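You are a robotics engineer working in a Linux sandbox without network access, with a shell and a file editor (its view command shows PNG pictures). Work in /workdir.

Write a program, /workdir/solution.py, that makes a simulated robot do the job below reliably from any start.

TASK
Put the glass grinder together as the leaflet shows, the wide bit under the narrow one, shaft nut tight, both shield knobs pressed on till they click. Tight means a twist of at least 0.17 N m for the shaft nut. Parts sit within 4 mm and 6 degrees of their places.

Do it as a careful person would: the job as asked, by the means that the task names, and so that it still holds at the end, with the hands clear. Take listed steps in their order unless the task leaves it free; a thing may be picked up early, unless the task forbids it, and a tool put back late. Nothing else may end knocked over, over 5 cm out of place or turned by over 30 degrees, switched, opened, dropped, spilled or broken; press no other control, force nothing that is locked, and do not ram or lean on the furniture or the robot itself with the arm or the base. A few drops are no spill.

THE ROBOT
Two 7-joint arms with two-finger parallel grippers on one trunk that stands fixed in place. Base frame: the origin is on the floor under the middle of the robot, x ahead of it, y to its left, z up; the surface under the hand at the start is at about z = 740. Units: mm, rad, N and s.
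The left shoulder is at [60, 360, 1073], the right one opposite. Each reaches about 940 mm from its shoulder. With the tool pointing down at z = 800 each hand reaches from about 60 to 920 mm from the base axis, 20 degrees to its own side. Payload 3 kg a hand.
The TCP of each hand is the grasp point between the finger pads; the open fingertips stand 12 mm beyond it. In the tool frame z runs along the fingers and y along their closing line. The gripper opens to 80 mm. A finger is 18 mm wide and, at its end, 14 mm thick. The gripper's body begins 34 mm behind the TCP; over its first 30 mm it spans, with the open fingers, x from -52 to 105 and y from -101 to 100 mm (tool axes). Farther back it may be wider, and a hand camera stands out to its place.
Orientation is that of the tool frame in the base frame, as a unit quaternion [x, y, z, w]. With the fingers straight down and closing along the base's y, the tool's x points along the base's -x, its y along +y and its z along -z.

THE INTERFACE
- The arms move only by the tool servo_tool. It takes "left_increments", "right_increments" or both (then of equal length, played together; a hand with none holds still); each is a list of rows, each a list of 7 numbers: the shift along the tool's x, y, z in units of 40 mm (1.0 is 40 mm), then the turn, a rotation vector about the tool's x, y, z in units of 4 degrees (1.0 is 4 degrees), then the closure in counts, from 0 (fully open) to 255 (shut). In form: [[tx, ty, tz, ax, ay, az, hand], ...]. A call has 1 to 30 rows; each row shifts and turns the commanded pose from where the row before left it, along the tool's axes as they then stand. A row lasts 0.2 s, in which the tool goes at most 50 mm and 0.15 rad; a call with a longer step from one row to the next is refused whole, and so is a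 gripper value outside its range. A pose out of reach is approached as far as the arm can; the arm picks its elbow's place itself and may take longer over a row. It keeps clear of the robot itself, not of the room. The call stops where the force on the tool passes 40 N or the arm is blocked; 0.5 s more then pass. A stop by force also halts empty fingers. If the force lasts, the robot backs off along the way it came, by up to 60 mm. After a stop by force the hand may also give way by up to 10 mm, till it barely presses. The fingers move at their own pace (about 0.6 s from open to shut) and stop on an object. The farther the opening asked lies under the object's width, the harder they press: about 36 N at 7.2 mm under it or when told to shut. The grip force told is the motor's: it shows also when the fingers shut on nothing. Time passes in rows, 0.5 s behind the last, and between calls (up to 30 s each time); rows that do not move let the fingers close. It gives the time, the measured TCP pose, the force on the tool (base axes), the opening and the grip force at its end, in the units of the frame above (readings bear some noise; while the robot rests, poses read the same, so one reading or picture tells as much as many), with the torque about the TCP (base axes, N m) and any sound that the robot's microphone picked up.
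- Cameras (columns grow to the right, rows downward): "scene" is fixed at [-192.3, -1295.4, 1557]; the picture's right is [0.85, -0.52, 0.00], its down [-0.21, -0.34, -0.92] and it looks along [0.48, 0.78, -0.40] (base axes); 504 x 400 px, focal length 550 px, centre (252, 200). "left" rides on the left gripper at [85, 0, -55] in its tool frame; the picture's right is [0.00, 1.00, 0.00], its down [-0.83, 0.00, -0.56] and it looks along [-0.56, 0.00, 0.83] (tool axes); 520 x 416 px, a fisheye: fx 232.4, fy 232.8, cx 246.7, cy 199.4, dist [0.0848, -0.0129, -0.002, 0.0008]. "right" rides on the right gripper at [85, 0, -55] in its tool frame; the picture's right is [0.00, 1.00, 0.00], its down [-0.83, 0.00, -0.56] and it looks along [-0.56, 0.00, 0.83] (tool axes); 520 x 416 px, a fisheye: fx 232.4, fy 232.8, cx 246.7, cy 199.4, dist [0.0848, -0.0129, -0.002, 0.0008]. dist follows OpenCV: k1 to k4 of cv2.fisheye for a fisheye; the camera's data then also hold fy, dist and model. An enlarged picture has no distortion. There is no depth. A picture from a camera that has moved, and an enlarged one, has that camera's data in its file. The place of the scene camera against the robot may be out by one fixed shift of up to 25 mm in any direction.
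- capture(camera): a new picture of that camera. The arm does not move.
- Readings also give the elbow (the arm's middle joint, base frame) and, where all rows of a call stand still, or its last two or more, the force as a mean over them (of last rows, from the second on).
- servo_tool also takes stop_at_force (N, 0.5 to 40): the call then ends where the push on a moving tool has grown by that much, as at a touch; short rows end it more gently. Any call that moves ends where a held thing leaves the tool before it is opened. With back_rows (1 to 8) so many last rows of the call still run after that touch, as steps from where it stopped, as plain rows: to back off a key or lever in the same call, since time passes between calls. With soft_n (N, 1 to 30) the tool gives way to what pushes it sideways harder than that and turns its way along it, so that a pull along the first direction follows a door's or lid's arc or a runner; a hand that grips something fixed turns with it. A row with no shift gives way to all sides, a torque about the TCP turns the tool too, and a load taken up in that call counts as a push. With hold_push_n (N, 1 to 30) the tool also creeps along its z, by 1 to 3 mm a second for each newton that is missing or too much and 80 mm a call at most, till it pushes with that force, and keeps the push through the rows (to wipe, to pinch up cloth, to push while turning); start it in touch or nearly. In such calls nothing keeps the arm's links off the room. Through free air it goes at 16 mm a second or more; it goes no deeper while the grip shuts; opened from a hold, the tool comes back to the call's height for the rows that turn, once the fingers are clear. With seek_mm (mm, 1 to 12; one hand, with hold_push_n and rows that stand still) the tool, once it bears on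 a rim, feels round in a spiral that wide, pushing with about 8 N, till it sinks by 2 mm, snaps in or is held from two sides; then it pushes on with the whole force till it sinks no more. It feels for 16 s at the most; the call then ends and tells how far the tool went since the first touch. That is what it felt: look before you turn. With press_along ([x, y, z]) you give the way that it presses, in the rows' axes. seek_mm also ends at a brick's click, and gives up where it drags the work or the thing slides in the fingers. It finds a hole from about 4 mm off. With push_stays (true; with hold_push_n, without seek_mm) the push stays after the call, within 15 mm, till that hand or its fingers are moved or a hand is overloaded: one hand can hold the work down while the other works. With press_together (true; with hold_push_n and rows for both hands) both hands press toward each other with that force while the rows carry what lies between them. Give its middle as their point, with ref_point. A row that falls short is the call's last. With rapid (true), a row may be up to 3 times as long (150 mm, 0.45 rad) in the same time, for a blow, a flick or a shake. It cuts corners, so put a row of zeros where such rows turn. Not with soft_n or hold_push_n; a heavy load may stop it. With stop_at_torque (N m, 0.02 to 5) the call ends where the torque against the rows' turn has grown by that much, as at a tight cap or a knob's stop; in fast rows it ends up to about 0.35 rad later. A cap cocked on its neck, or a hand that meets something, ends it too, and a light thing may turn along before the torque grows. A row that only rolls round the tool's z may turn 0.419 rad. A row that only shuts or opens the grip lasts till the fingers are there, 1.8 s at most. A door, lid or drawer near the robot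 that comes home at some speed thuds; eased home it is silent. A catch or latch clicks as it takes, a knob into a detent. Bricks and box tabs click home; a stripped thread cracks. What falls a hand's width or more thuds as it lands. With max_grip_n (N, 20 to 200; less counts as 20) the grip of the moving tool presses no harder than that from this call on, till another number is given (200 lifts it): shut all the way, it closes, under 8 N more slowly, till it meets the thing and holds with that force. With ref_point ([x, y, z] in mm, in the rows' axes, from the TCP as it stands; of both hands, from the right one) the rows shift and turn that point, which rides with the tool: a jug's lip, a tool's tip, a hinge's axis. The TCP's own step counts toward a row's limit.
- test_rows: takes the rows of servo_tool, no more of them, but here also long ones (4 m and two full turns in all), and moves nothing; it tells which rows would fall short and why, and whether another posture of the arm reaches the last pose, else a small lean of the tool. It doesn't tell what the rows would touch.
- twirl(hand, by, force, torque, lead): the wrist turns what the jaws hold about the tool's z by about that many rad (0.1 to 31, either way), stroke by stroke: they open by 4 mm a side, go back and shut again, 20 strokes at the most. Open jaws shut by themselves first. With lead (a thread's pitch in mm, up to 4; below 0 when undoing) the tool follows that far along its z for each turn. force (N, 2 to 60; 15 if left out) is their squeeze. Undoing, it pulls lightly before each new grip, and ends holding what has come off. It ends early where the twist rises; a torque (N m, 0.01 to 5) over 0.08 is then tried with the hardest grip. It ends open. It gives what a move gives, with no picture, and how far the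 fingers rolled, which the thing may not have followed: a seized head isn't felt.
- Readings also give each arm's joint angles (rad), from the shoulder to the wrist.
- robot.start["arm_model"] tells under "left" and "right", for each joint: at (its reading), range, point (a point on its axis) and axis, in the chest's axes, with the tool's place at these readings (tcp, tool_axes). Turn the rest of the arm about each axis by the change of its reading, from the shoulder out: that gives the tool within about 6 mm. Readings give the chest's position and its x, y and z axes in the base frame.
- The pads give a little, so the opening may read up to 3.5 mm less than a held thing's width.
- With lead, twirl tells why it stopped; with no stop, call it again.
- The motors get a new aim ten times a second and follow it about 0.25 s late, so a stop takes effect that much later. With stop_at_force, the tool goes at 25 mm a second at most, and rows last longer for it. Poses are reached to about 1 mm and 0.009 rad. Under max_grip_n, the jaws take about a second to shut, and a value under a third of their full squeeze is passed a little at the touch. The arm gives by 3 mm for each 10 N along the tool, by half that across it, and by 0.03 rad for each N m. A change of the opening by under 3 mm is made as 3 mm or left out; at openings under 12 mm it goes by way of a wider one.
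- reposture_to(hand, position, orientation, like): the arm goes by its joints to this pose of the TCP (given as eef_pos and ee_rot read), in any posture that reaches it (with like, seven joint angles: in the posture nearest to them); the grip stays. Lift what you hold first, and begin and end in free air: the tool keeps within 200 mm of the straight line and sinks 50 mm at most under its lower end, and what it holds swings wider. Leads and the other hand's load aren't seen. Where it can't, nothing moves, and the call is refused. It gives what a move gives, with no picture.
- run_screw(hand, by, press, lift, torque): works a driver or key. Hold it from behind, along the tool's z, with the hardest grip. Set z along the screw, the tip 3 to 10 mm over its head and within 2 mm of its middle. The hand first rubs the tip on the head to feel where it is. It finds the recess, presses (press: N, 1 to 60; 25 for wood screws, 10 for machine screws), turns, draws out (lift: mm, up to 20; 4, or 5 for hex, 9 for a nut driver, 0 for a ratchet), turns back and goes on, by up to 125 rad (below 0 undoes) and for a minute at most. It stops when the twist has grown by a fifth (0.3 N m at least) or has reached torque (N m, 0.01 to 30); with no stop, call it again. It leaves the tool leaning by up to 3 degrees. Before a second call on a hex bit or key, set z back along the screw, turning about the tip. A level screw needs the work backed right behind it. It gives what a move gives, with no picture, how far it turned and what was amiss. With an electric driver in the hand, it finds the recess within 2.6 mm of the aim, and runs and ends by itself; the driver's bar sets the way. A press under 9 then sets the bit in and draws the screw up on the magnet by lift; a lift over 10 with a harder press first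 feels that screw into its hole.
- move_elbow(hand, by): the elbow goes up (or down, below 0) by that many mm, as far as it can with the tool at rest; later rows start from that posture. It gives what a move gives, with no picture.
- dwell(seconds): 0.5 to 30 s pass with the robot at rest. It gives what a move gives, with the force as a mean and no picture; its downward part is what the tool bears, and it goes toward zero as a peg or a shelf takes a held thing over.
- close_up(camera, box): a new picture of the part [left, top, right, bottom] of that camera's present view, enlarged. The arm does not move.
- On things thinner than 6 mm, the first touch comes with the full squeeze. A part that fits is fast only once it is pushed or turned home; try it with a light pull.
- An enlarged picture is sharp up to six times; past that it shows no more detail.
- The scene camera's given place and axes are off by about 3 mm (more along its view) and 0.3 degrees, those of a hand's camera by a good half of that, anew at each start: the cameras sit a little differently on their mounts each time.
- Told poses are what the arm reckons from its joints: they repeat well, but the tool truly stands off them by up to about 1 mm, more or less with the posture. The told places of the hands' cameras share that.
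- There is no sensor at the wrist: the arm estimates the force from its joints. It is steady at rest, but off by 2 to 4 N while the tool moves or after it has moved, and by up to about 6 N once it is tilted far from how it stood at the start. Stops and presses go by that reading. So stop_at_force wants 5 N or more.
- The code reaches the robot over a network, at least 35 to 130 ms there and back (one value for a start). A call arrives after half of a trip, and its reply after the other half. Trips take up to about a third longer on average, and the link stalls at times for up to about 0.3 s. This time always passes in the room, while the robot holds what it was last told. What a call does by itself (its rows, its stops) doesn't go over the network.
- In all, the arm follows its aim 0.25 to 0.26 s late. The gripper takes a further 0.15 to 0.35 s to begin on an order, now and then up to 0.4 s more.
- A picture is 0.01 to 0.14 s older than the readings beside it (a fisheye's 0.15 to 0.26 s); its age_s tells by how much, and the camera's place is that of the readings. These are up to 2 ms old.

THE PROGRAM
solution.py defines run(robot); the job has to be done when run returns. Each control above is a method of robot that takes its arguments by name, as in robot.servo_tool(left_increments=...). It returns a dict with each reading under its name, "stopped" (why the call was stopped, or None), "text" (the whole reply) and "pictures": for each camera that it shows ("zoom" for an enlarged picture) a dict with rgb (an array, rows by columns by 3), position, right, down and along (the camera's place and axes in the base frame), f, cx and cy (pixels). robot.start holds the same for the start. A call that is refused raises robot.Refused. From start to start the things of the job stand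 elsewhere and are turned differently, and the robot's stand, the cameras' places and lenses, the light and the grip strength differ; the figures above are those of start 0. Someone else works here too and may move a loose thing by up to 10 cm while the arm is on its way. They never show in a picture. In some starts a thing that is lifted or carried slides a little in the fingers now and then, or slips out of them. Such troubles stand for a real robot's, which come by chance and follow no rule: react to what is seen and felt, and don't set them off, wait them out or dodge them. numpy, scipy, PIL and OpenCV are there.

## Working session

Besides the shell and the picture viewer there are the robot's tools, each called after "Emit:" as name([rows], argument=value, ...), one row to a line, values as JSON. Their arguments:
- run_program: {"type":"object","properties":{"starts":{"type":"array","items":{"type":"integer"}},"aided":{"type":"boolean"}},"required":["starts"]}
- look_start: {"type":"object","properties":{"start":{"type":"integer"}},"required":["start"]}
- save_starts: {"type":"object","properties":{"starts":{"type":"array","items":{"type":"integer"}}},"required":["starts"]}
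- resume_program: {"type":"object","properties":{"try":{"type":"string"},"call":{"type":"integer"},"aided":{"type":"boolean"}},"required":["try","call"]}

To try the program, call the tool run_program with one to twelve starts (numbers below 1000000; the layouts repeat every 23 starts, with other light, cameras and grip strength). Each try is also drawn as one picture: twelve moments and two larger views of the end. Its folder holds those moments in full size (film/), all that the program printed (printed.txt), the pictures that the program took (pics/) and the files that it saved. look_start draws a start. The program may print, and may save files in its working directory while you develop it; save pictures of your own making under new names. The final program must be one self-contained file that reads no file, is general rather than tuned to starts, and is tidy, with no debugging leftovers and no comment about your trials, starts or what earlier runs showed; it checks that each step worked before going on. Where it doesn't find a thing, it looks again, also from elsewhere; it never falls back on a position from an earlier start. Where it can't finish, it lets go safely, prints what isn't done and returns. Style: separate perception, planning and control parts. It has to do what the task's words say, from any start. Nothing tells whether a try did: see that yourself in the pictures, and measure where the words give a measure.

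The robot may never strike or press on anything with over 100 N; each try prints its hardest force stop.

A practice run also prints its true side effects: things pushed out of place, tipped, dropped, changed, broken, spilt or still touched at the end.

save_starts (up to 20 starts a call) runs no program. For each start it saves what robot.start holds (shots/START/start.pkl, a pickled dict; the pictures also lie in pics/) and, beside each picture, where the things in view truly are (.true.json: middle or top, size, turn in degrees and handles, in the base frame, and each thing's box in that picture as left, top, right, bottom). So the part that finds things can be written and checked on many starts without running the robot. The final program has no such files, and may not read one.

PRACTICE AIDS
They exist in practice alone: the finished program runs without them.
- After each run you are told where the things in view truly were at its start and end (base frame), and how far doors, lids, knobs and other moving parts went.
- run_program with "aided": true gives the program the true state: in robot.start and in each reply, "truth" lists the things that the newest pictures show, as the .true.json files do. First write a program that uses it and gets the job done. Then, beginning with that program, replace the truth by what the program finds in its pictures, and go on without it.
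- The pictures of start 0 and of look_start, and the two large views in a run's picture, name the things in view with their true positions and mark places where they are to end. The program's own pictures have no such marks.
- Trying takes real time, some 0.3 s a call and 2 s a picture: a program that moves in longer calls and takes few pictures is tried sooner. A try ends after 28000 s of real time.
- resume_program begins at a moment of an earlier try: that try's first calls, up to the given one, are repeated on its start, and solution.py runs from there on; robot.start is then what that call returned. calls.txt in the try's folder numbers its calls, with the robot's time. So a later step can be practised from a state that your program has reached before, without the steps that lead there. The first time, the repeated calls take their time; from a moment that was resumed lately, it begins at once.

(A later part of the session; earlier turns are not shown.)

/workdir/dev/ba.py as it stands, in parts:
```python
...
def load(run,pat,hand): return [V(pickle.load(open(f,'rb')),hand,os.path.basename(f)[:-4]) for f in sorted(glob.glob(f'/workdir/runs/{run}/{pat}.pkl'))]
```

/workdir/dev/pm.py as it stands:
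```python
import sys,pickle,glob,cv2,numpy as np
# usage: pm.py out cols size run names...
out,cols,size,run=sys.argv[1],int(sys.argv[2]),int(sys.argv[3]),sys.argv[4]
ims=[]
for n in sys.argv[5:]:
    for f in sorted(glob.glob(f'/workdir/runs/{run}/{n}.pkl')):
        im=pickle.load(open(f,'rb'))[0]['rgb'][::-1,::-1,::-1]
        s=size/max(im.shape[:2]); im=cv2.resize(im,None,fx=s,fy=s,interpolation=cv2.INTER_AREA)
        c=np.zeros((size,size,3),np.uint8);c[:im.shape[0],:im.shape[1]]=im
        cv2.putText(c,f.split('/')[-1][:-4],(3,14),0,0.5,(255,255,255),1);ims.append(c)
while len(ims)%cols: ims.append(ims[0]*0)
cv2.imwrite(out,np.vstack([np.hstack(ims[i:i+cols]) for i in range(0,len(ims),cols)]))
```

Emit:
run_program(starts=[0,1,2,3,4,5,6,7,8,9,10,11], aided=true)

```text
start 0: the program ran to its end; ended at 49 s after 50 calls; force stops 0; side effects: none; picture: runs/010_start0/film.png
truly, at the start (base frame, mm): grinder housing middle [665.0, 190.0, 815.0], turned -1.0 degrees; water tray middle [564.0, 450.0, 755.0], turned 41.0 degrees; work grid middle [765.0, 392.0, 748.0], turned 8.0 degrees; work grid middle [780.0, 605.0, 748.0], turned -29.0 degrees; shaft seal middle [400.0, 170.0, 744.0], turned -33.0 degrees; wide grinding bit middle [585.0, -269.0, 752.0], turned 155.0 degrees; narrow grinding bit middle [544.0, -246.0, 750.0], turned 91.0 degrees; wick sponge middle [805.0, -13.0, 761.0], turned -162.0 degrees; filler block middle [744.0, -119.0, 752.0], turned 79.0 degrees; straight fence middle [700.0, 13.0, 759.0], turned -161.0 degrees; wide splash guard middle [856.0, -191.0, 794.0], turned 3.0 degrees; narrow splash guard middle [850.0, -101.0, 794.0], turned 3.0 degrees; shield post middle [673.0, -129.0, 818.0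], turned -91.0 degrees; narrow splash guard middle [853.0, -146.0, 794.0], turned 3.0 degrees; shield post middle [672.0, -184.0, 818.0], turned -91.0 degrees; eye shield middle [563.0, 656.0, 750.0], turned -177.0 degrees
truly, at the end (base frame, mm): grinder housing middle [665.0, 190.0, 815.0], turned -1.0 degrees; water tray middle [564.0, 450.0, 755.0], turned 41.0 degrees; work grid middle [765.0, 392.0, 748.0], turned 8.0 degrees; work grid middle [780.0, 605.0, 748.0], turned -29.0 degrees; shaft seal middle [400.0, 170.0, 744.0], turned -33.0 degrees; wide grinding bit middle [585.0, -269.0, 752.0], turned 155.0 degrees; narrow grinding bit middle [544.0, -246.0, 750.0], turned 91.0 degrees; wick sponge middle [805.0, -13.0, 761.0], turned -162.0 degrees; filler block middle [744.0, -119.0, 752.0], turned 79.0 degrees; straight fence middle [700.0, 13.0, 759.0], turned -161.0 degrees; wide splash guard middle [856.0, -191.0, 794.0], turned 3.0 degrees; narrow splash guard middle [850.0, -101.0, 794.0], turned 3.0 degrees; shield post middle [673.0, -129.0, 818.0], turned -91.0 degrees; narrow splash guard middle [853.0, -146.0, 794.0], turned 3.0 degrees; shield post middle [672.0, -184.0, 818.0], turned -91.0 degrees; eye shield middle [563.0, 656.0, 750.0], turned -177.0 degrees

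start 1: the program ran to its end; ended at 47 s after 50 calls; force stops 0; side effects: none; picture: runs/010_start1/film.png
truly, at the start (base frame, mm): grinder housing middle [740.0, 141.0, 815.0], turned -90.0 degrees; water tray middle [561.0, 412.0, 755.0], turned -3.0 degrees; work grid middle [731.0, 362.0, 748.0], turned 11.0 degrees; work grid middle [896.0, 438.0, 748.0], turned -95.0 degrees; shaft seal middle [619.0, -94.0, 758.0], turned -54.0 degrees; wide grinding bit middle [834.0, -30.0, 752.0], turned 115.0 degrees; narrow grinding bit middle [638.0, -183.0, 764.0], turned 116.0 degrees; wick sponge middle [627.0, -286.0, 761.0], turned -43.0 degrees; filler block middle [558.0, -89.0, 752.0], turned -117.0 degrees; straight fence middle [720.0, -43.0, 768.0], turned 135.0 degrees; wide splash guard middle [887.0, -271.0, 794.0], turned 6.0 degrees; narrow splash guard middle [879.0, -181.0, 794.0], turned 6.0 degrees; shield post middle [730.0, -166.0, 818.0], turned -89.0 degrees; narrow splash guard middle [883.0, -226.0, 794.0], turned 6.0 degrees; shield post middle [730.0, -221.0, 818.0], turned -89.0 degrees; eye shield middle [780.0, 610.0, 750.0], turned -27.0 degrees
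truly, at the end (base frame, mm): grinder housing middle [740.0, 141.0, 815.0], turned -90.0 degrees; water tray middle [561.0, 412.0, 755.0], turned -3.0 degrees; work grid middle [731.0, 362.0, 748.0], turned 11.0 degrees; work grid middle [896.0, 438.0, 748.0], turned -95.0 degrees; shaft seal middle [619.0, -94.0, 758.0], turned -54.0 degrees; wide grinding bit middle [834.0, -30.0, 752.0], turned 115.0 degrees; narrow grinding bit middle [638.0, -183.0, 764.0], turned 116.0 degrees; wick sponge middle [627.0, -286.0, 761.0], turned -43.0 degrees; filler block middle [558.0, -89.0, 752.0], turned -117.0 degrees; straight fence middle [720.0, -43.0, 768.0], turned 135.0 degrees; wide splash guard middle [887.0, -271.0, 794.0], turned 6.0 degrees; narrow splash guard middle [879.0, -181.0, 794.0], turned 6.0 degrees; shield post middle [730.0, -166.0, 818.0], turned -89.0 degrees; narrow splash guard middle [883.0, -226.0, 794.0], turned 6.0 degrees; shield post middle [730.0, -221.0, 818.0], turned -89.0 degrees; eye shield middle [780.0, 610.0, 750.0], turned -27.0 degrees

start 2: the program ran to its end; ended at 46 s after 50 calls; force stops 0; side effects: none; picture: runs/010_start2/film.png
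truly, at the start (base frame, mm): grinder housing middle [649.0, 250.0, 815.0], turned -91.0 degrees; water tray middle [533.0, 495.0, 755.0], turned -26.0 degrees; work grid middle [717.0, 532.0, 748.0], turned 6.0 degrees; work grid middle [897.0, 616.0, 748.0], turned 120.0 degrees; shaft seal middle [800.0, 170.0, 744.0], turned -42.0 degrees; wide grinding bit middle [486.0, 219.0, 752.0], turned 160.0 degrees; narrow grinding bit middle [591.0, 96.0, 748.0], turned 4.0 degrees; wick sponge middle [486.0, -147.0, 761.0], turned 61.0 degrees; filler block middle [729.0, -166.0, 752.0], turned -36.0 degrees; straight fence middle [733.0, -209.0, 752.0], turned 179.0 degrees; wide splash guard middle [897.0, -128.0, 794.0], turned -4.0 degrees; narrow splash guard middle [903.0, -38.0, 794.0], turned -4.0 degrees; shield post middle [675.0, -80.0, 818.0], turned -90.0 degrees; narrow splash guard middle [900.0, -83.0, 794.0], turned -4.0 degrees; shield post middle [675.0, -135.0, 818.0], turned -90.0 degrees; eye shield middle [659.0, 722.0, 750.0], turned -29.0 degrees
truly, at the end (base frame, mm): grinder housing middle [649.0, 250.0, 815.0], turned -91.0 degrees; water tray middle [533.0, 495.0, 755.0], turned -26.0 degrees; work grid middle [717.0, 532.0, 748.0], turned 6.0 degrees; work grid middle [897.0, 616.0, 748.0], turned 120.0 degrees; shaft seal middle [800.0, 170.0, 744.0], turned -42.0 degrees; wide grinding bit middle [486.0, 219.0, 752.0], turned 160.0 degrees; narrow grinding bit middle [591.0, 96.0, 748.0], turned 4.0 degrees; wick sponge middle [486.0, -147.0, 761.0], turned 61.0 degrees; filler block middle [729.0, -166.0, 752.0], turned -36.0 degrees; straight fence middle [733.0, -209.0, 752.0], turned 179.0 degrees; wide splash guard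 middle [897.0, -128.0, 794.0], turned -4.0 degrees; narrow splash guard middle [903.0, -38.0, 794.0], turned -4.0 degrees; shield post middle [675.0, -80.0, 818.0], turned -90.0 degrees; narrow splash guard middle [900.0, -83.0, 794.0], turned -4.0 degrees; shield post middle [675.0, -135.0, 818.0], turned -90.0 degrees; eye shield middle [659.0, 722.0, 750.0], turned -29.0 degrees

start 3: the program ran to its end; ended at 44 s after 50 calls; force stops 0; side effects: none; picture: runs/010_start3/film.png
truly, at the start (base frame, mm): grinder housing middle [650.0, 253.0, 815.0], turned 15.0 degrees; water tray middle [606.0, 491.0, 755.0], turned -94.0 degrees; work grid middle [760.0, 515.0, 748.0], turned 0.0 degrees; work grid middle [906.0, 526.0, 748.0], turned -99.0 degrees; shaft seal middle [461.0, 313.0, 744.0], turned -72.0 degrees; wide grinding bit middle [540.0, 16.0, 766.0], turned -156.0 degrees; narrow grinding bit middle [724.0, 84.0, 748.0], turned 120.0 degrees; wick sponge middle [774.0, 43.0, 761.0], turned -129.0 degrees; filler block middle [587.0, 91.0, 748.0], turned -17.0 degrees; straight fence middle [552.0, -113.0, 766.0], turned -87.0 degrees; wide splash guard middle [921.0, -128.0, 794.0], turned 26.0 degrees; narrow splash guard middle [882.0, -47.0, 794.0], turned 26.0 degrees; shield post middle [675.0, -80.0, 818.0], turned -90.0 degrees; narrow splash guard middle [902.0, -87.0, 794.0], turned 26.0 degrees; shield post middle [675.0, -135.0, 818.0], turned -90.0 degrees; eye shield middle [572.0, 700.0, 750.0], turned 6.0 degrees
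truly, at the end (base frame, mm): grinder housing middle [650.0, 253.0, 815.0], turned 15.0 degrees; water tray middle [606.0, 491.0, 755.0], turned -94.0 degrees; work grid middle [760.0, 515.0, 748.0], turned 0.0 degrees; work grid middle [906.0, 526.0, 748.0], turned -99.0 degrees; shaft seal middle [461.0, 313.0, 744.0], turned -72.0 degrees; wide grinding bit middle [540.0, 16.0, 766.0], turned -156.0 degrees; narrow grinding bit middle [724.0, 84.0, 748.0], turned 120.0 degrees; wick sponge middle [774.0, 43.0, 761.0], turned -129.0 degrees; filler block middle [587.0, 91.0, 748.0], turned -17.0 degrees; straight fence middle [552.0, -113.0, 766.0], turned -87.0 degrees; wide splash guard middle [921.0, -128.0, 794.0], turned 26.0 degrees; narrow splash guard middle [882.0, -47.0, 794.0], turned 26.0 degrees; shield post middle [675.0, -80.0, 818.0], turned -90.0 degrees; narrow splash guard middle [902.0, -87.0, 794.0], turned 26.0 degrees; shield post middle [675.0, -135.0, 818.0], turned -90.0 degrees; eye shield middle [572.0, 700.0, 750.0], turned 6.0 degrees

start 4: the program ran to its end; ended at 43 s after 50 calls; force stops 0; side effects: none; picture: runs/010_start4/film.png
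truly, at the start (base frame, mm): grinder housing middle [703.0, 196.0, 815.0], turned -94.0 degrees; water tray middle [537.0, 439.0, 755.0], turned 95.0 degrees; work grid middle [714.0, 426.0, 748.0], turned 15.0 degrees; work grid middle [887.0, 536.0, 748.0], turned 22.0 degrees; shaft seal middle [465.0, 71.0, 744.0], turned -35.0 degrees; wide grinding bit middle [765.0, -15.0, 752.0], turned -8.0 degrees; narrow grinding bit middle [665.0, -87.0, 764.0], turned -158.0 degrees; wick sponge middle [527.0, 115.0, 761.0], turned -41.0 degrees; filler block middle [471.0, -175.0, 752.0], turned 131.0 degrees; straight fence middle [682.0, -254.0, 752.0], turned 3.0 degrees; wide splash guard middle [841.0, -214.0, 794.0], turned 4.0 degrees; narrow splash guard middle [835.0, -124.0, 794.0], turned 4.0 degrees; shield post middle [686.0, -128.0, 818.0], turned -89.0 degrees; narrow splash guard middle [838.0, -169.0, 794.0], turned 4.0 degrees; shield post middle [687.0, -183.0, 818.0], turned -89.0 degrees; eye shield middle [558.0, 656.0, 750.0], turned -28.0 degrees
truly, at the end (base frame, mm): grinder housing middle [703.0, 196.0, 815.0], turned -94.0 degrees; water tray middle [537.0, 439.0, 755.0], turned 95.0 degrees; work grid middle [714.0, 426.0, 748.0], turned 15.0 degrees; work grid middle [887.0, 536.0, 748.0], turned 22.0 degrees; shaft seal middle [465.0, 71.0, 744.0], turned -35.0 degrees; wide grinding bit middle [765.0, -15.0, 752.0], turned -8.0 degrees; narrow grinding bit middle [665.0, -87.0, 764.0], turned -158.0 degrees; wick sponge middle [527.0, 115.0, 761.0], turned -41.0 degrees; filler block middle [471.0, -175.0, 752.0], turned 131.0 degrees; straight fence middle [682.0, -254.0, 752.0], turned 3.0 degrees; wide splash guard middle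 [841.0, -214.0, 794.0], turned 4.0 degrees; narrow splash guard middle [835.0, -124.0, 794.0], turned 4.0 degrees; shield post middle [686.0, -128.0, 818.0], turned -89.0 degrees; narrow splash guard middle [838.0, -169.0, 794.0], turned 4.0 degrees; shield post middle [687.0, -183.0, 818.0], turned -89.0 degrees; eye shield middle [558.0, 656.0, 750.0], turned -28.0 degrees

start 5: the program ran to its end; ended at 50 s after 50 calls; force stops 0; side effects: none; picture: runs/010_start5/film.png
truly, at the start (base frame, mm): grinder housing middle [695.0, 84.0, 815.0], turned 88.0 degrees; water tray middle [536.0, 354.0, 755.0], turned 152.0 degrees; work grid middle [731.0, 396.0, 748.0], turned -179.0 degrees; work grid middle [889.0, 374.0, 748.0], turned -111.0 degrees; shaft seal middle [466.0, 12.0, 744.0], turned 124.0 degrees; wide grinding bit middle [436.0, -113.0, 752.0], turned -100.0 degrees; narrow grinding bit middle [728.0, -135.0, 750.0], turned -131.0 degrees; wick sponge middle [682.0, -363.0, 761.0], turned -110.0 degrees; filler block middle [918.0, -209.0, 752.0], turned -28.0 degrees; straight fence middle [490.0, -279.0, 766.0], turned 153.0 degrees; wide splash guard middle [820.0, -306.0, 794.0], turned 1.0 degrees; narrow splash guard middle [818.0, -216.0, 794.0], turned 1.0 degrees; shield post middle [596.0, -249.0, 818.0], turned -100.0 degrees; narrow splash guard middle [819.0, -261.0, 794.0], turned 1.0 degrees; shield post middle [587.0, -303.0, 818.0], turned -100.0 degrees; eye shield middle [600.0, 603.0, 750.0], turned -173.0 degrees
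truly, at the end (base frame, mm): grinder housing middle [695.0, 84.0, 815.0], turned 88.0 degrees; water tray middle [536.0, 354.0, 755.0], turned 152.0 degrees; work grid middle [731.0, 396.0, 748.0], turned -179.0 degrees; work grid middle [889.0, 374.0, 748.0], turned -111.0 degrees; shaft seal middle [466.0, 12.0, 744.0], turned 124.0 degrees; wide grinding bit middle [436.0, -113.0, 752.0], turned -100.0 degrees; narrow grinding bit middle [728.0, -135.0, 750.0], turned -131.0 degrees; wick sponge middle [682.0, -363.0, 761.0], turned -110.0 degrees; filler block middle [918.0, -209.0, 752.0], turned -28.0 degrees; straight fence middle [490.0, -279.0, 766.0], turned 153.0 degrees; wide splash guard middle [820.0, -306.0, 794.0], turned 1.0 degrees; narrow splash guard middle [818.0, -216.0, 794.0], turned 1.0 degrees; shield post middle [596.0, -249.0, 818.0], turned -100.0 degrees; narrow splash guard middle [819.0, -261.0, 794.0], turned 1.0 degrees; shield post middle [587.0, -303.0, 818.0], turned -100.0 degrees; eye shield middle [600.0, 603.0, 750.0], turned -173.0 degrees

start 6: the program ran to its end; ended at 48 s after 50 calls; force stops 0; side effects: none; picture: runs/010_start6/film.png
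truly, at the start (base frame, mm): grinder housing middle [538.0, 176.0, 815.0], turned -172.0 degrees; water tray middle [538.0, 458.0, 755.0], turned -73.0 degrees; work grid middle [720.0, 506.0, 748.0], turned -16.0 degrees; work grid middle [920.0, 519.0, 748.0], turned -67.0 degrees; shaft seal middle [638.0, -16.0, 758.0], turned -125.0 degrees; wide grinding bit middle [480.0, 14.0, 752.0], turned -123.0 degrees; narrow grinding bit middle [692.0, -88.0, 764.0], turned -85.0 degrees; wick sponge middle [503.0, -43.0, 761.0], turned -24.0 degrees; filler block middle [867.0, -238.0, 752.0], turned 9.0 degrees; straight fence middle [539.0, -228.0, 746.0], turned 116.0 degrees; wide splash guard middle [842.0, -184.0, 794.0], turned 0.0 degrees; narrow splash guard middle [843.0, -94.0, 794.0], turned 0.0 degrees; shield post middle [682.0, -122.0, 818.0], turned -89.0 degrees; narrow splash guard middle [843.0, -139.0, 794.0], turned 0.0 degrees; shield post middle [683.0, -177.0, 818.0], turned -89.0 degrees; eye shield middle [621.0, 683.0, 750.0], turned 169.0 degrees
truly, at the end (base frame, mm): grinder housing middle [538.0, 176.0, 815.0], turned -172.0 degrees; water tray middle [538.0, 458.0, 755.0], turned -73.0 degrees; work grid middle [720.0, 506.0, 748.0], turned -16.0 degrees; work grid middle [920.0, 519.0, 748.0], turned -67.0 degrees; shaft seal middle [638.0, -16.0, 758.0], turned -125.0 degrees; wide grinding bit middle [480.0, 14.0, 752.0], turned -123.0 degrees; narrow grinding bit middle [692.0, -88.0, 764.0], turned -85.0 degrees; wick sponge middle [503.0, -43.0, 761.0], turned -24.0 degrees; filler block middle [867.0, -238.0, 752.0], turned 9.0 degrees; straight fence middle [539.0, -228.0, 746.0], turned 116.0 degrees; wide splash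 guard middle [842.0, -184.0, 794.0], turned 0.0 degrees; narrow splash guard middle [843.0, -94.0, 794.0], turned 0.0 degrees; shield post middle [682.0, -122.0, 818.0], turned -89.0 degrees; narrow splash guard middle [843.0, -139.0, 794.0], turned 0.0 degrees; shield post middle [683.0, -177.0, 818.0], turned -89.0 degrees; eye shield middle [621.0, 683.0, 750.0], turned 169.0 degrees

start 7: the program ran to its end; ended at 48 s after 50 calls; force stops 0; side effects: none; picture: runs/010_start7/film.png
truly, at the start (base frame, mm): grinder housing middle [697.0, 212.0, 815.0], turned -179.0 degrees; water tray middle [591.0, 430.0, 755.0], turned -98.0 degrees; work grid middle [769.0, 409.0, 748.0], turned -8.0 degrees; work grid middle [929.0, 467.0, 748.0], turned 96.0 degrees; shaft seal middle [507.0, -109.0, 758.0], turned 1.0 degrees; wide grinding bit middle [477.0, -180.0, 752.0], turned 90.0 degrees; narrow grinding bit middle [811.0, -25.0, 750.0], turned 150.0 degrees; wick sponge middle [476.0, -54.0, 748.0], turned 91.0 degrees; filler block middle [532.0, 207.0, 752.0], turned 167.0 degrees; straight fence middle [519.0, 63.0, 752.0], turned -164.0 degrees; wide splash guard middle [792.0, -207.0, 794.0], turned 4.0 degrees; narrow splash guard middle [785.0, -117.0, 794.0], turned 4.0 degrees; shield post middle [653.0, -130.0, 818.0], turned -89.0 degrees; narrow splash guard middle [788.0, -162.0, 794.0], turned 4.0 degrees; shield post middle [654.0, -185.0, 818.0], turned -89.0 degrees; eye shield middle [703.0, 665.0, 750.0], turned -136.0 degrees
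truly, at the end (base frame, mm): grinder housing middle [697.0, 212.0, 815.0], turned -179.0 degrees; water tray middle [591.0, 430.0, 755.0], turned -98.0 degrees; work grid middle [769.0, 409.0, 748.0], turned -8.0 degrees; work grid middle [929.0, 467.0, 748.0], turned 96.0 degrees; shaft seal middle [507.0, -109.0, 758.0], turned 1.0 degrees; wide grinding bit middle [477.0, -180.0, 752.0], turned 90.0 degrees; narrow grinding bit middle [811.0, -25.0, 750.0], turned 150.0 degrees; wick sponge middle [476.0, -54.0, 748.0], turned 91.0 degrees; filler block middle [532.0, 207.0, 752.0], turned 167.0 degrees; straight fence middle [519.0, 63.0, 752.0], turned -164.0 degrees; wide splash guard middle [792.0, -207.0, 794.0], turned 4.0 degrees; narrow splash guard middle [785.0, -117.0, 794.0], turned 4.0 degrees; shield post middle [653.0, -130.0, 818.0], turned -89.0 degrees; narrow splash guard middle [788.0, -162.0, 794.0], turned 4.0 degrees; shield post middle [654.0, -185.0, 818.0], turned -89.0 degrees; eye shield middle [703.0, 665.0, 750.0], turned -136.0 degrees

start 8: the program ran to its end; ended at 47 s after 50 calls; force stops 0; side effects: none; picture: runs/010_start8/film.png
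truly, at the start (base frame, mm): grinder housing middle [655.0, 130.0, 815.0], turned -90.0 degrees; water tray middle [577.0, 372.0, 755.0], turned -164.0 degrees; work grid middle [770.0, 437.0, 748.0], turned 7.0 degrees; work grid middle [927.0, 453.0, 748.0], turned -63.0 degrees; shaft seal middle [715.0, -7.0, 744.0], turned -55.0 degrees; wide grinding bit middle [785.0, 40.0, 752.0], turned 15.0 degrees; narrow grinding bit middle [489.0, -270.0, 750.0], turned 151.0 degrees; wick sponge middle [553.0, -5.0, 752.0], turned -175.0 degrees; filler block middle [549.0, -288.0, 748.0], turned 31.0 degrees; straight fence middle [614.0, -321.0, 752.0], turned 155.0 degrees; wide splash guard middle [824.0, -266.0, 794.0], turned -12.0 degrees; narrow splash guard middle [843.0, -178.0, 794.0], turned -12.0 degrees; shield post middle [675.0, -180.0, 818.0], turned -90.0 degrees; narrow splash guard middle [834.0, -222.0, 794.0], turned -12.0 degrees; shield post middle [675.0, -235.0, 818.0], turned -90.0 degrees; eye shield middle [639.0, 602.0, 750.0], turned -1.0 degrees
truly, at the end (base frame, mm): grinder housing middle [655.0, 130.0, 815.0], turned -90.0 degrees; water tray middle [577.0, 372.0, 755.0], turned -164.0 degrees; work grid middle [770.0, 437.0, 748.0], turned 7.0 degrees; work grid middle [927.0, 453.0, 748.0], turned -63.0 degrees; shaft seal middle [715.0, -7.0, 744.0], turned -55.0 degrees; wide grinding bit middle [785.0, 40.0, 752.0], turned 15.0 degrees; narrow grinding bit middle [489.0, -270.0, 750.0], turned 151.0 degrees; wick sponge middle [553.0, -5.0, 752.0], turned -175.0 degrees; filler block middle [549.0, -288.0, 748.0], turned 31.0 degrees; straight fence middle [614.0, -321.0, 752.0], turned 155.0 degrees; wide splash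 guard middle [824.0, -266.0, 794.0], turned -12.0 degrees; narrow splash guard middle [843.0, -178.0, 794.0], turned -12.0 degrees; shield post middle [675.0, -180.0, 818.0], turned -90.0 degrees; narrow splash guard middle [834.0, -222.0, 794.0], turned -12.0 degrees; shield post middle [675.0, -235.0, 818.0], turned -90.0 degrees; eye shield middle [639.0, 602.0, 750.0], turned -1.0 degrees

start 9: the program ran to its end; ended at 48 s after 50 calls; force stops 0; side effects: none; picture: runs/010_start9/film.png
truly, at the start (base frame, mm): grinder housing middle [654.0, 295.0, 815.0], turned -90.0 degrees; water tray middle [544.0, 540.0, 755.0], turned -178.0 degrees; work grid middle [714.0, 560.0, 748.0], turned 14.0 degrees; work grid middle [892.0, 617.0, 748.0], turned -5.0 degrees; shaft seal middle [785.0, 248.0, 744.0], turned -106.0 degrees; wide grinding bit middle [533.0, -1.0, 766.0], turned -113.0 degrees; narrow grinding bit middle [796.0, 167.0, 750.0], turned -94.0 degrees; wick sponge middle [510.0, -141.0, 761.0], turned 31.0 degrees; filler block middle [518.0, 287.0, 752.0], turned 78.0 degrees; straight fence middle [498.0, 137.0, 760.0], turned -14.0 degrees; wide splash guard middle [848.0, -100.0, 794.0], turned 9.0 degrees; narrow splash guard middle [834.0, -11.0, 794.0], turned 9.0 degrees; shield post middle [636.0, 5.0, 818.0], turned -88.0 degrees; narrow splash guard middle [841.0, -55.0, 794.0], turned 9.0 degrees; shield post middle [638.0, -50.0, 818.0], turned -88.0 degrees; eye shield middle [673.0, 774.0, 750.0], turned 161.0 degrees
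truly, at the end (base frame, mm): grinder housing middle [654.0, 295.0, 815.0], turned -90.0 degrees; water tray middle [544.0, 540.0, 755.0], turned -178.0 degrees; work grid middle [714.0, 560.0, 748.0], turned 14.0 degrees; work grid middle [892.0, 617.0, 748.0], turned -5.0 degrees; shaft seal middle [785.0, 248.0, 744.0], turned -106.0 degrees; wide grinding bit middle [533.0, -1.0, 766.0], turned -113.0 degrees; narrow grinding bit middle [796.0, 167.0, 750.0], turned -94.0 degrees; wick sponge middle [510.0, -141.0, 761.0], turned 31.0 degrees; filler block middle [518.0, 287.0, 752.0], turned 78.0 degrees; straight fence middle [498.0, 137.0, 760.0], turned -14.0 degrees; wide splash guard middle [848.0, -100.0, 794.0], turned 9.0 degrees; narrow splash guard middle [834.0, -11.0, 794.0], turned 9.0 degrees; shield post middle [636.0, 5.0, 818.0], turned -88.0 degrees; narrow splash guard middle [841.0, -55.0, 794.0], turned 9.0 degrees; shield post middle [638.0, -50.0, 818.0], turned -88.0 degrees; eye shield middle [673.0, 774.0, 750.0], turned 161.0 degrees

start 10: the program ran to its end; ended at 50 s after 50 calls; force stops 0; side effects: none; picture: runs/010_start10/film.png
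truly, at the start (base frame, mm): grinder housing middle [676.0, 89.0, 815.0], turned -176.0 degrees; water tray middle [539.0, 293.0, 755.0], turned -177.0 degrees; work grid middle [755.0, 390.0, 748.0], turned 10.0 degrees; work grid middle [940.0, 475.0, 748.0], turned -149.0 degrees; shaft seal middle [615.0, -133.0, 758.0], turned -162.0 degrees; wide grinding bit middle [561.0, -318.0, 752.0], turned 8.0 degrees; narrow grinding bit middle [463.0, -37.0, 750.0], turned -44.0 degrees; wick sponge middle [528.0, -49.0, 761.0], turned -171.0 degrees; filler block middle [473.0, 127.0, 752.0], turned -6.0 degrees; straight fence middle [476.0, -144.0, 752.0], turned 48.0 degrees; wide splash guard middle [853.0, -244.0, 794.0], turned 6.0 degrees; narrow splash guard middle [844.0, -154.0, 794.0], turned 6.0 degrees; shield post middle [686.0, -205.0, 818.0], turned -90.0 degrees; narrow splash guard middle [849.0, -199.0, 794.0], turned 6.0 degrees; shield post middle [686.0, -260.0, 818.0], turned -90.0 degrees; eye shield middle [556.0, 556.0, 750.0], turned 128.0 degrees
truly, at the end (base frame, mm): grinder housing middle [676.0, 89.0, 815.0], turned -176.0 degrees; water tray middle [539.0, 293.0, 755.0], turned -177.0 degrees; work grid middle [755.0, 390.0, 748.0], turned 10.0 degrees; work grid middle [940.0, 475.0, 748.0], turned -149.0 degrees; shaft seal middle [615.0, -133.0, 758.0], turned -162.0 degrees; wide grinding bit middle [561.0, -318.0, 752.0], turned 8.0 degrees; narrow grinding bit middle [463.0, -37.0, 750.0], turned -44.0 degrees; wick sponge middle [528.0, -49.0, 761.0], turned -171.0 degrees; filler block middle [473.0, 127.0, 752.0], turned -6.0 degrees; straight fence middle [476.0, -144.0, 752.0], turned 48.0 degrees; wide splash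 guard middle [853.0, -244.0, 794.0], turned 6.0 degrees; narrow splash guard middle [844.0, -154.0, 794.0], turned 6.0 degrees; shield post middle [686.0, -205.0, 818.0], turned -90.0 degrees; narrow splash guard middle [849.0, -199.0, 794.0], turned 6.0 degrees; shield post middle [686.0, -260.0, 818.0], turned -90.0 degrees; eye shield middle [556.0, 556.0, 750.0], turned 128.0 degrees

start 11: the program ran to its end; ended at 48 s after 50 calls; force stops 0; side effects: none; picture: runs/010_start11/film.png
truly, at the start (base frame, mm): grinder housing middle [594.0, 211.0, 815.0], turned -10.0 degrees; water tray middle [562.0, 441.0, 755.0], turned -86.0 degrees; work grid middle [730.0, 465.0, 748.0], turned 5.0 degrees; work grid middle [922.0, 511.0, 748.0], turned -155.0 degrees; shaft seal middle [777.0, 99.0, 744.0], turned -1.0 degrees; wide grinding bit middle [734.0, -236.0, 752.0], turned 170.0 degrees; narrow grinding bit middle [693.0, -136.0, 750.0], turned -168.0 degrees; wick sponge middle [800.0, -20.0, 761.0], turned -3.0 degrees; filler block middle [818.0, -265.0, 752.0], turned -155.0 degrees; straight fence middle [451.0, -140.0, 746.0], turned -19.0 degrees; wide splash guard middle [851.0, -194.0, 794.0], turned 3.0 degrees; narrow splash guard middle [846.0, -104.0, 794.0], turned 3.0 degrees; shield post middle [654.0, -132.0, 818.0], turned -85.0 degrees; narrow splash guard middle [848.0, -149.0, 794.0], turned 3.0 degrees; shield post middle [659.0, -187.0, 818.0], turned -85.0 degrees; eye shield middle [658.0, 662.0, 750.0], turned -21.0 degrees
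truly, at the end (base frame, mm): grinder housing middle [594.0, 211.0, 815.0], turned -10.0 degrees; water tray middle [562.0, 441.0, 755.0], turned -86.0 degrees; work grid middle [730.0, 465.0, 748.0], turned 5.0 degrees; work grid middle [922.0, 511.0, 748.0], turned -155.0 degrees; shaft seal middle [777.0, 99.0, 744.0], turned -1.0 degrees; wide grinding bit middle [734.0, -236.0, 752.0], turned 170.0 degrees; narrow grinding bit middle [693.0, -136.0, 750.0], turned -168.0 degrees; wick sponge middle [800.0, -20.0, 761.0], turned -3.0 degrees; filler block middle [818.0, -265.0, 752.0], turned -155.0 degrees; straight fence middle [451.0, -140.0, 746.0], turned -19.0 degrees; wide splash guard middle [851.0, -194.0, 794.0], turned 3.0 degrees; narrow splash guard middle [846.0, -104.0, 794.0], turned 3.0 degrees; shield post middle [654.0, -132.0, 818.0], turned -85.0 degrees; narrow splash guard middle [848.0, -149.0, 794.0], turned 3.0 degrees; shield post middle [659.0, -187.0, 818.0], turned -85.0 degrees; eye shield middle [658.0, 662.0, 750.0], turned -21.0 degrees
```

```bash
cd /workdir/dev; cat ../runs/010_start*/printed.txt | head; cat > t3.py <<'E'
import sys,pickle,glob; sys.path.insert(0,'/workdir/src')
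from geom import *
def ortho(run,z=740,res=2.5):
    xs=np.arange(1250,200,-res);ys=np.arange(1050,-600,-res)
    G=np.stack([*np.meshgrid(xs,ys,indexing='ij'),np.full((len(xs),len(ys)),z)],-1)
    st=[]
    for f in sorted(glob.glob(f'/workdir/runs/{run}/w*.pkl')):
        p=pickle.load(open(f,'rb'))[0]
        R=np.stack([p['right'],p['down'],p['along']],1);Q=(G-p['position'])@R
        r=np.hypot(Q[...,0],Q[...,1])+1e-9;t=np.arctan2(r,Q[...,2]);k=p['dist']
        d=t*(1+k[0]*t**2+k[1]*t**4+k[2]*t**6+k[3]*t**8)/r
        u=p['f']*d*Q[...,0]+p['cx']-.5;v=p['fy']*d*Q[...,1]+p['cy']-.5
        im=cv2.remap(p['rgb'],u.astype('f4'),v.astype('f4'),cv2.INTER_LINEAR).astype('f4')
        ok=(u>0)&(u<519)&(v>0)&(v<415)&((v<265)|((abs(u-p['cx'])<70)&(v<320)))
        im[~ok]=np.nan;st.append(im)
    return np.nan_to_num(np.nanmedian(st,0)).astype('u1')
if __name__=='__main__':
    ims=[ortho(r,res=3.2) for r in sys.argv[1:]]
    cv2.imwrite('/tmp/m.png',np.vstack([np.hstack(ims[i:i+3]) for i in range(0,len(ims),3)])[:,:,::-1])
E
python3 t3.py 010_start{0..11} 2>/dev/null; python3 -c "
import pickle;p=pickle.load(open('../runs/010_start3/v00.pkl','rb'));print({k:v for k,v in p[0].items() if k!='rgb'},p[0]['rgb'].shape);p=pickle.load(open('../runs/010_start3/w00.pkl','rb'));print({k:v for k,v in p[0].items() if k!='rgb'});print(p[1])"
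```

```text
{'position': array([ 380.5, -330.8, 1141.1]), 'right': array([-2.2e-03,  1.0e+00, -8.0e-04]), 'down': array([0.827 , 0.0022, 0.5623]), 'along': array([ 5.623e-01,  6.000e-04, -8.270e-01]), 'f': 331.8, 'cx': 259.1, 'cy': 395.6, 'age_s': 0.238} (520, 520, 3)
{'position': array([ 380.5, -330.7, 1141.1]), 'right': array([-2.2e-03,  1.0e+00, -8.0e-04]), 'down': array([0.827 , 0.0022, 0.5623]), 'along': array([ 5.623e-01,  6.000e-04, -8.270e-01]), 'f': 232.4, 'cx': 246.7, 'cy': 199.4, 'fy': 232.8, 'dist': array([ 0.0848, -0.0129, -0.002 ,  0.0008]), 'model': 'fisheye', 'age_s': 0.237}
{'right_eef_pos': [464.4, -329.8, 1085.8], 'right_ee_rot': [-0.001, 1.0, 0.0, -0.001], 'right_ft_force': [-0.6, -0.3, -0.1], 'right_mean force': [-0.77, -0.29, -0.12], 'right_moment': [0.17, -0.14, -0.06], 'right_grip_width': 80.0, 'right_finger_force': 0.1, 'right_joint angles': [-0.286, -0.471, 0.33, 2.485, 0.164, 1.114, -0.065], 'right_elbow': [-2.9, -314.0, 1390.0]}
```

View /tmp/m.png

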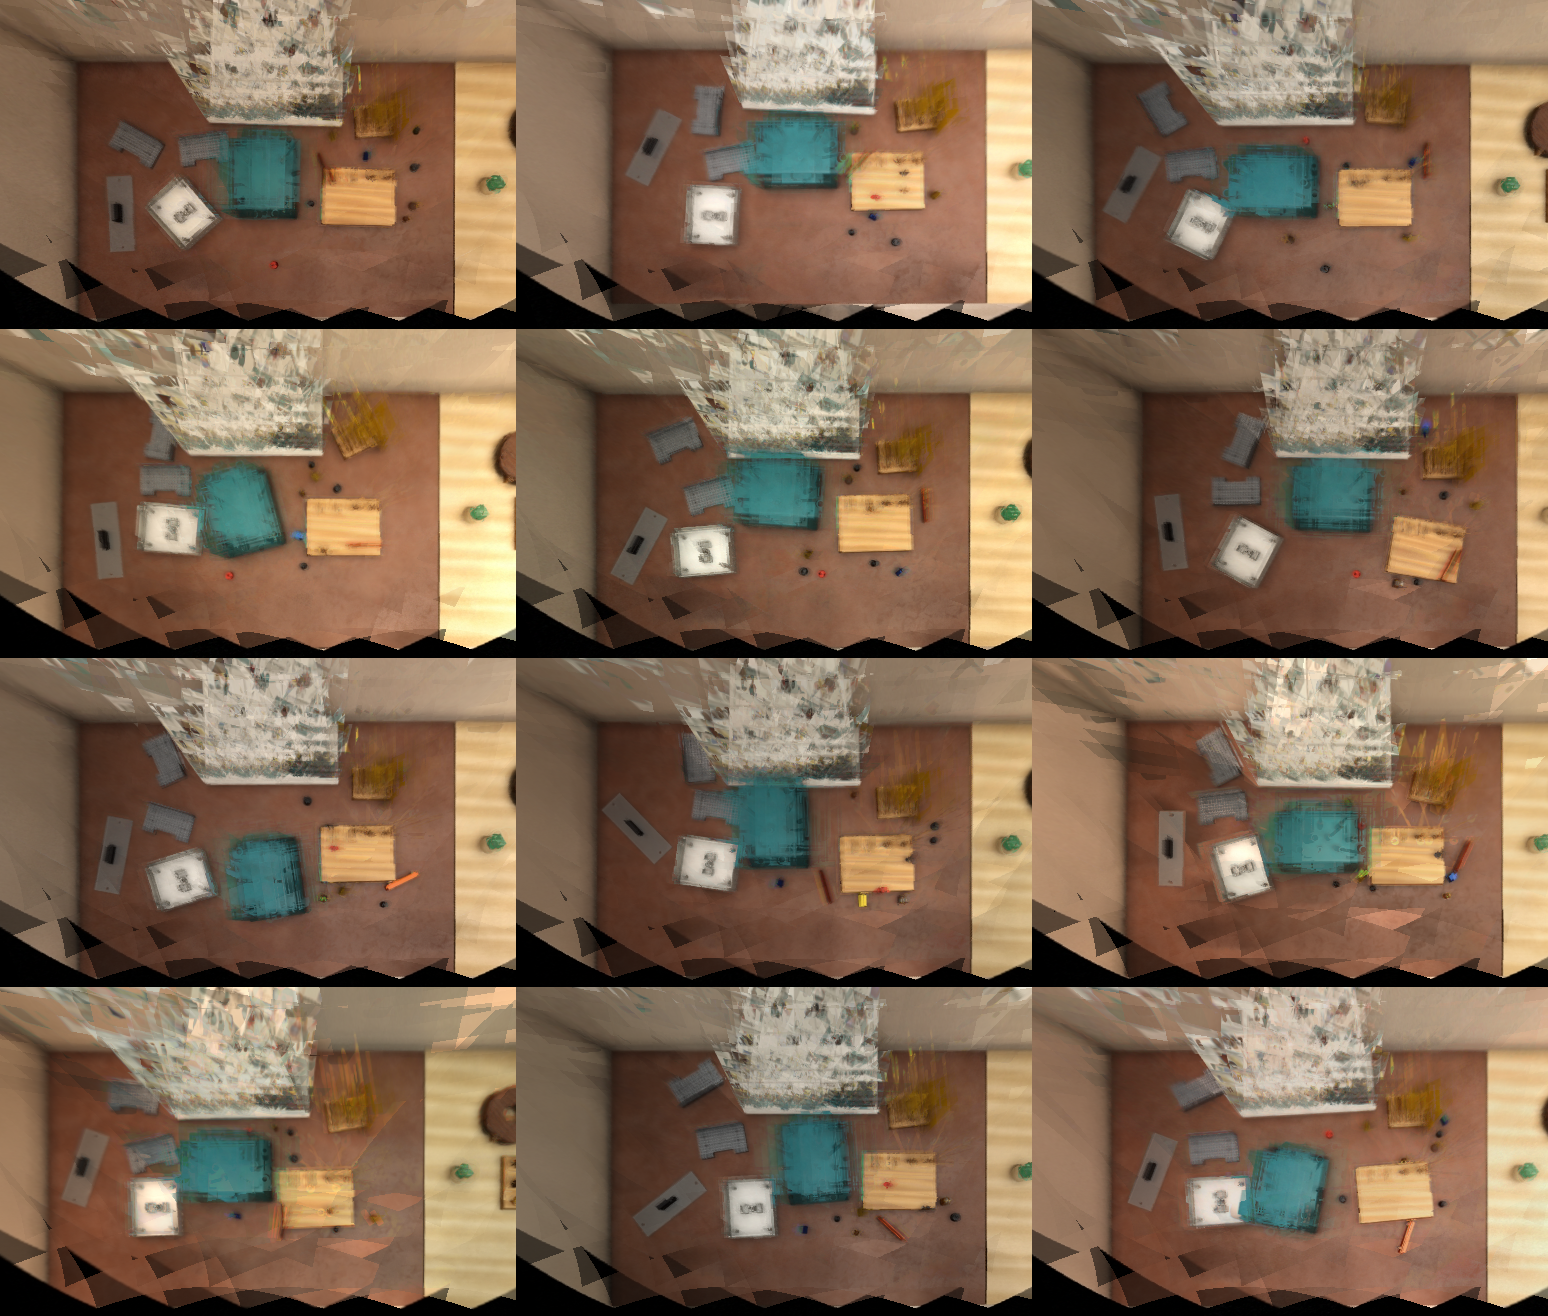

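```bash
cd /workdir
python3 dev/pm.py /tmp/m.png 3 520 009_start0 'G0' 'G2_0' 'G3_0' 'H2_1' 'H5_3' 'S1_1'
```

```text
(no output)
```

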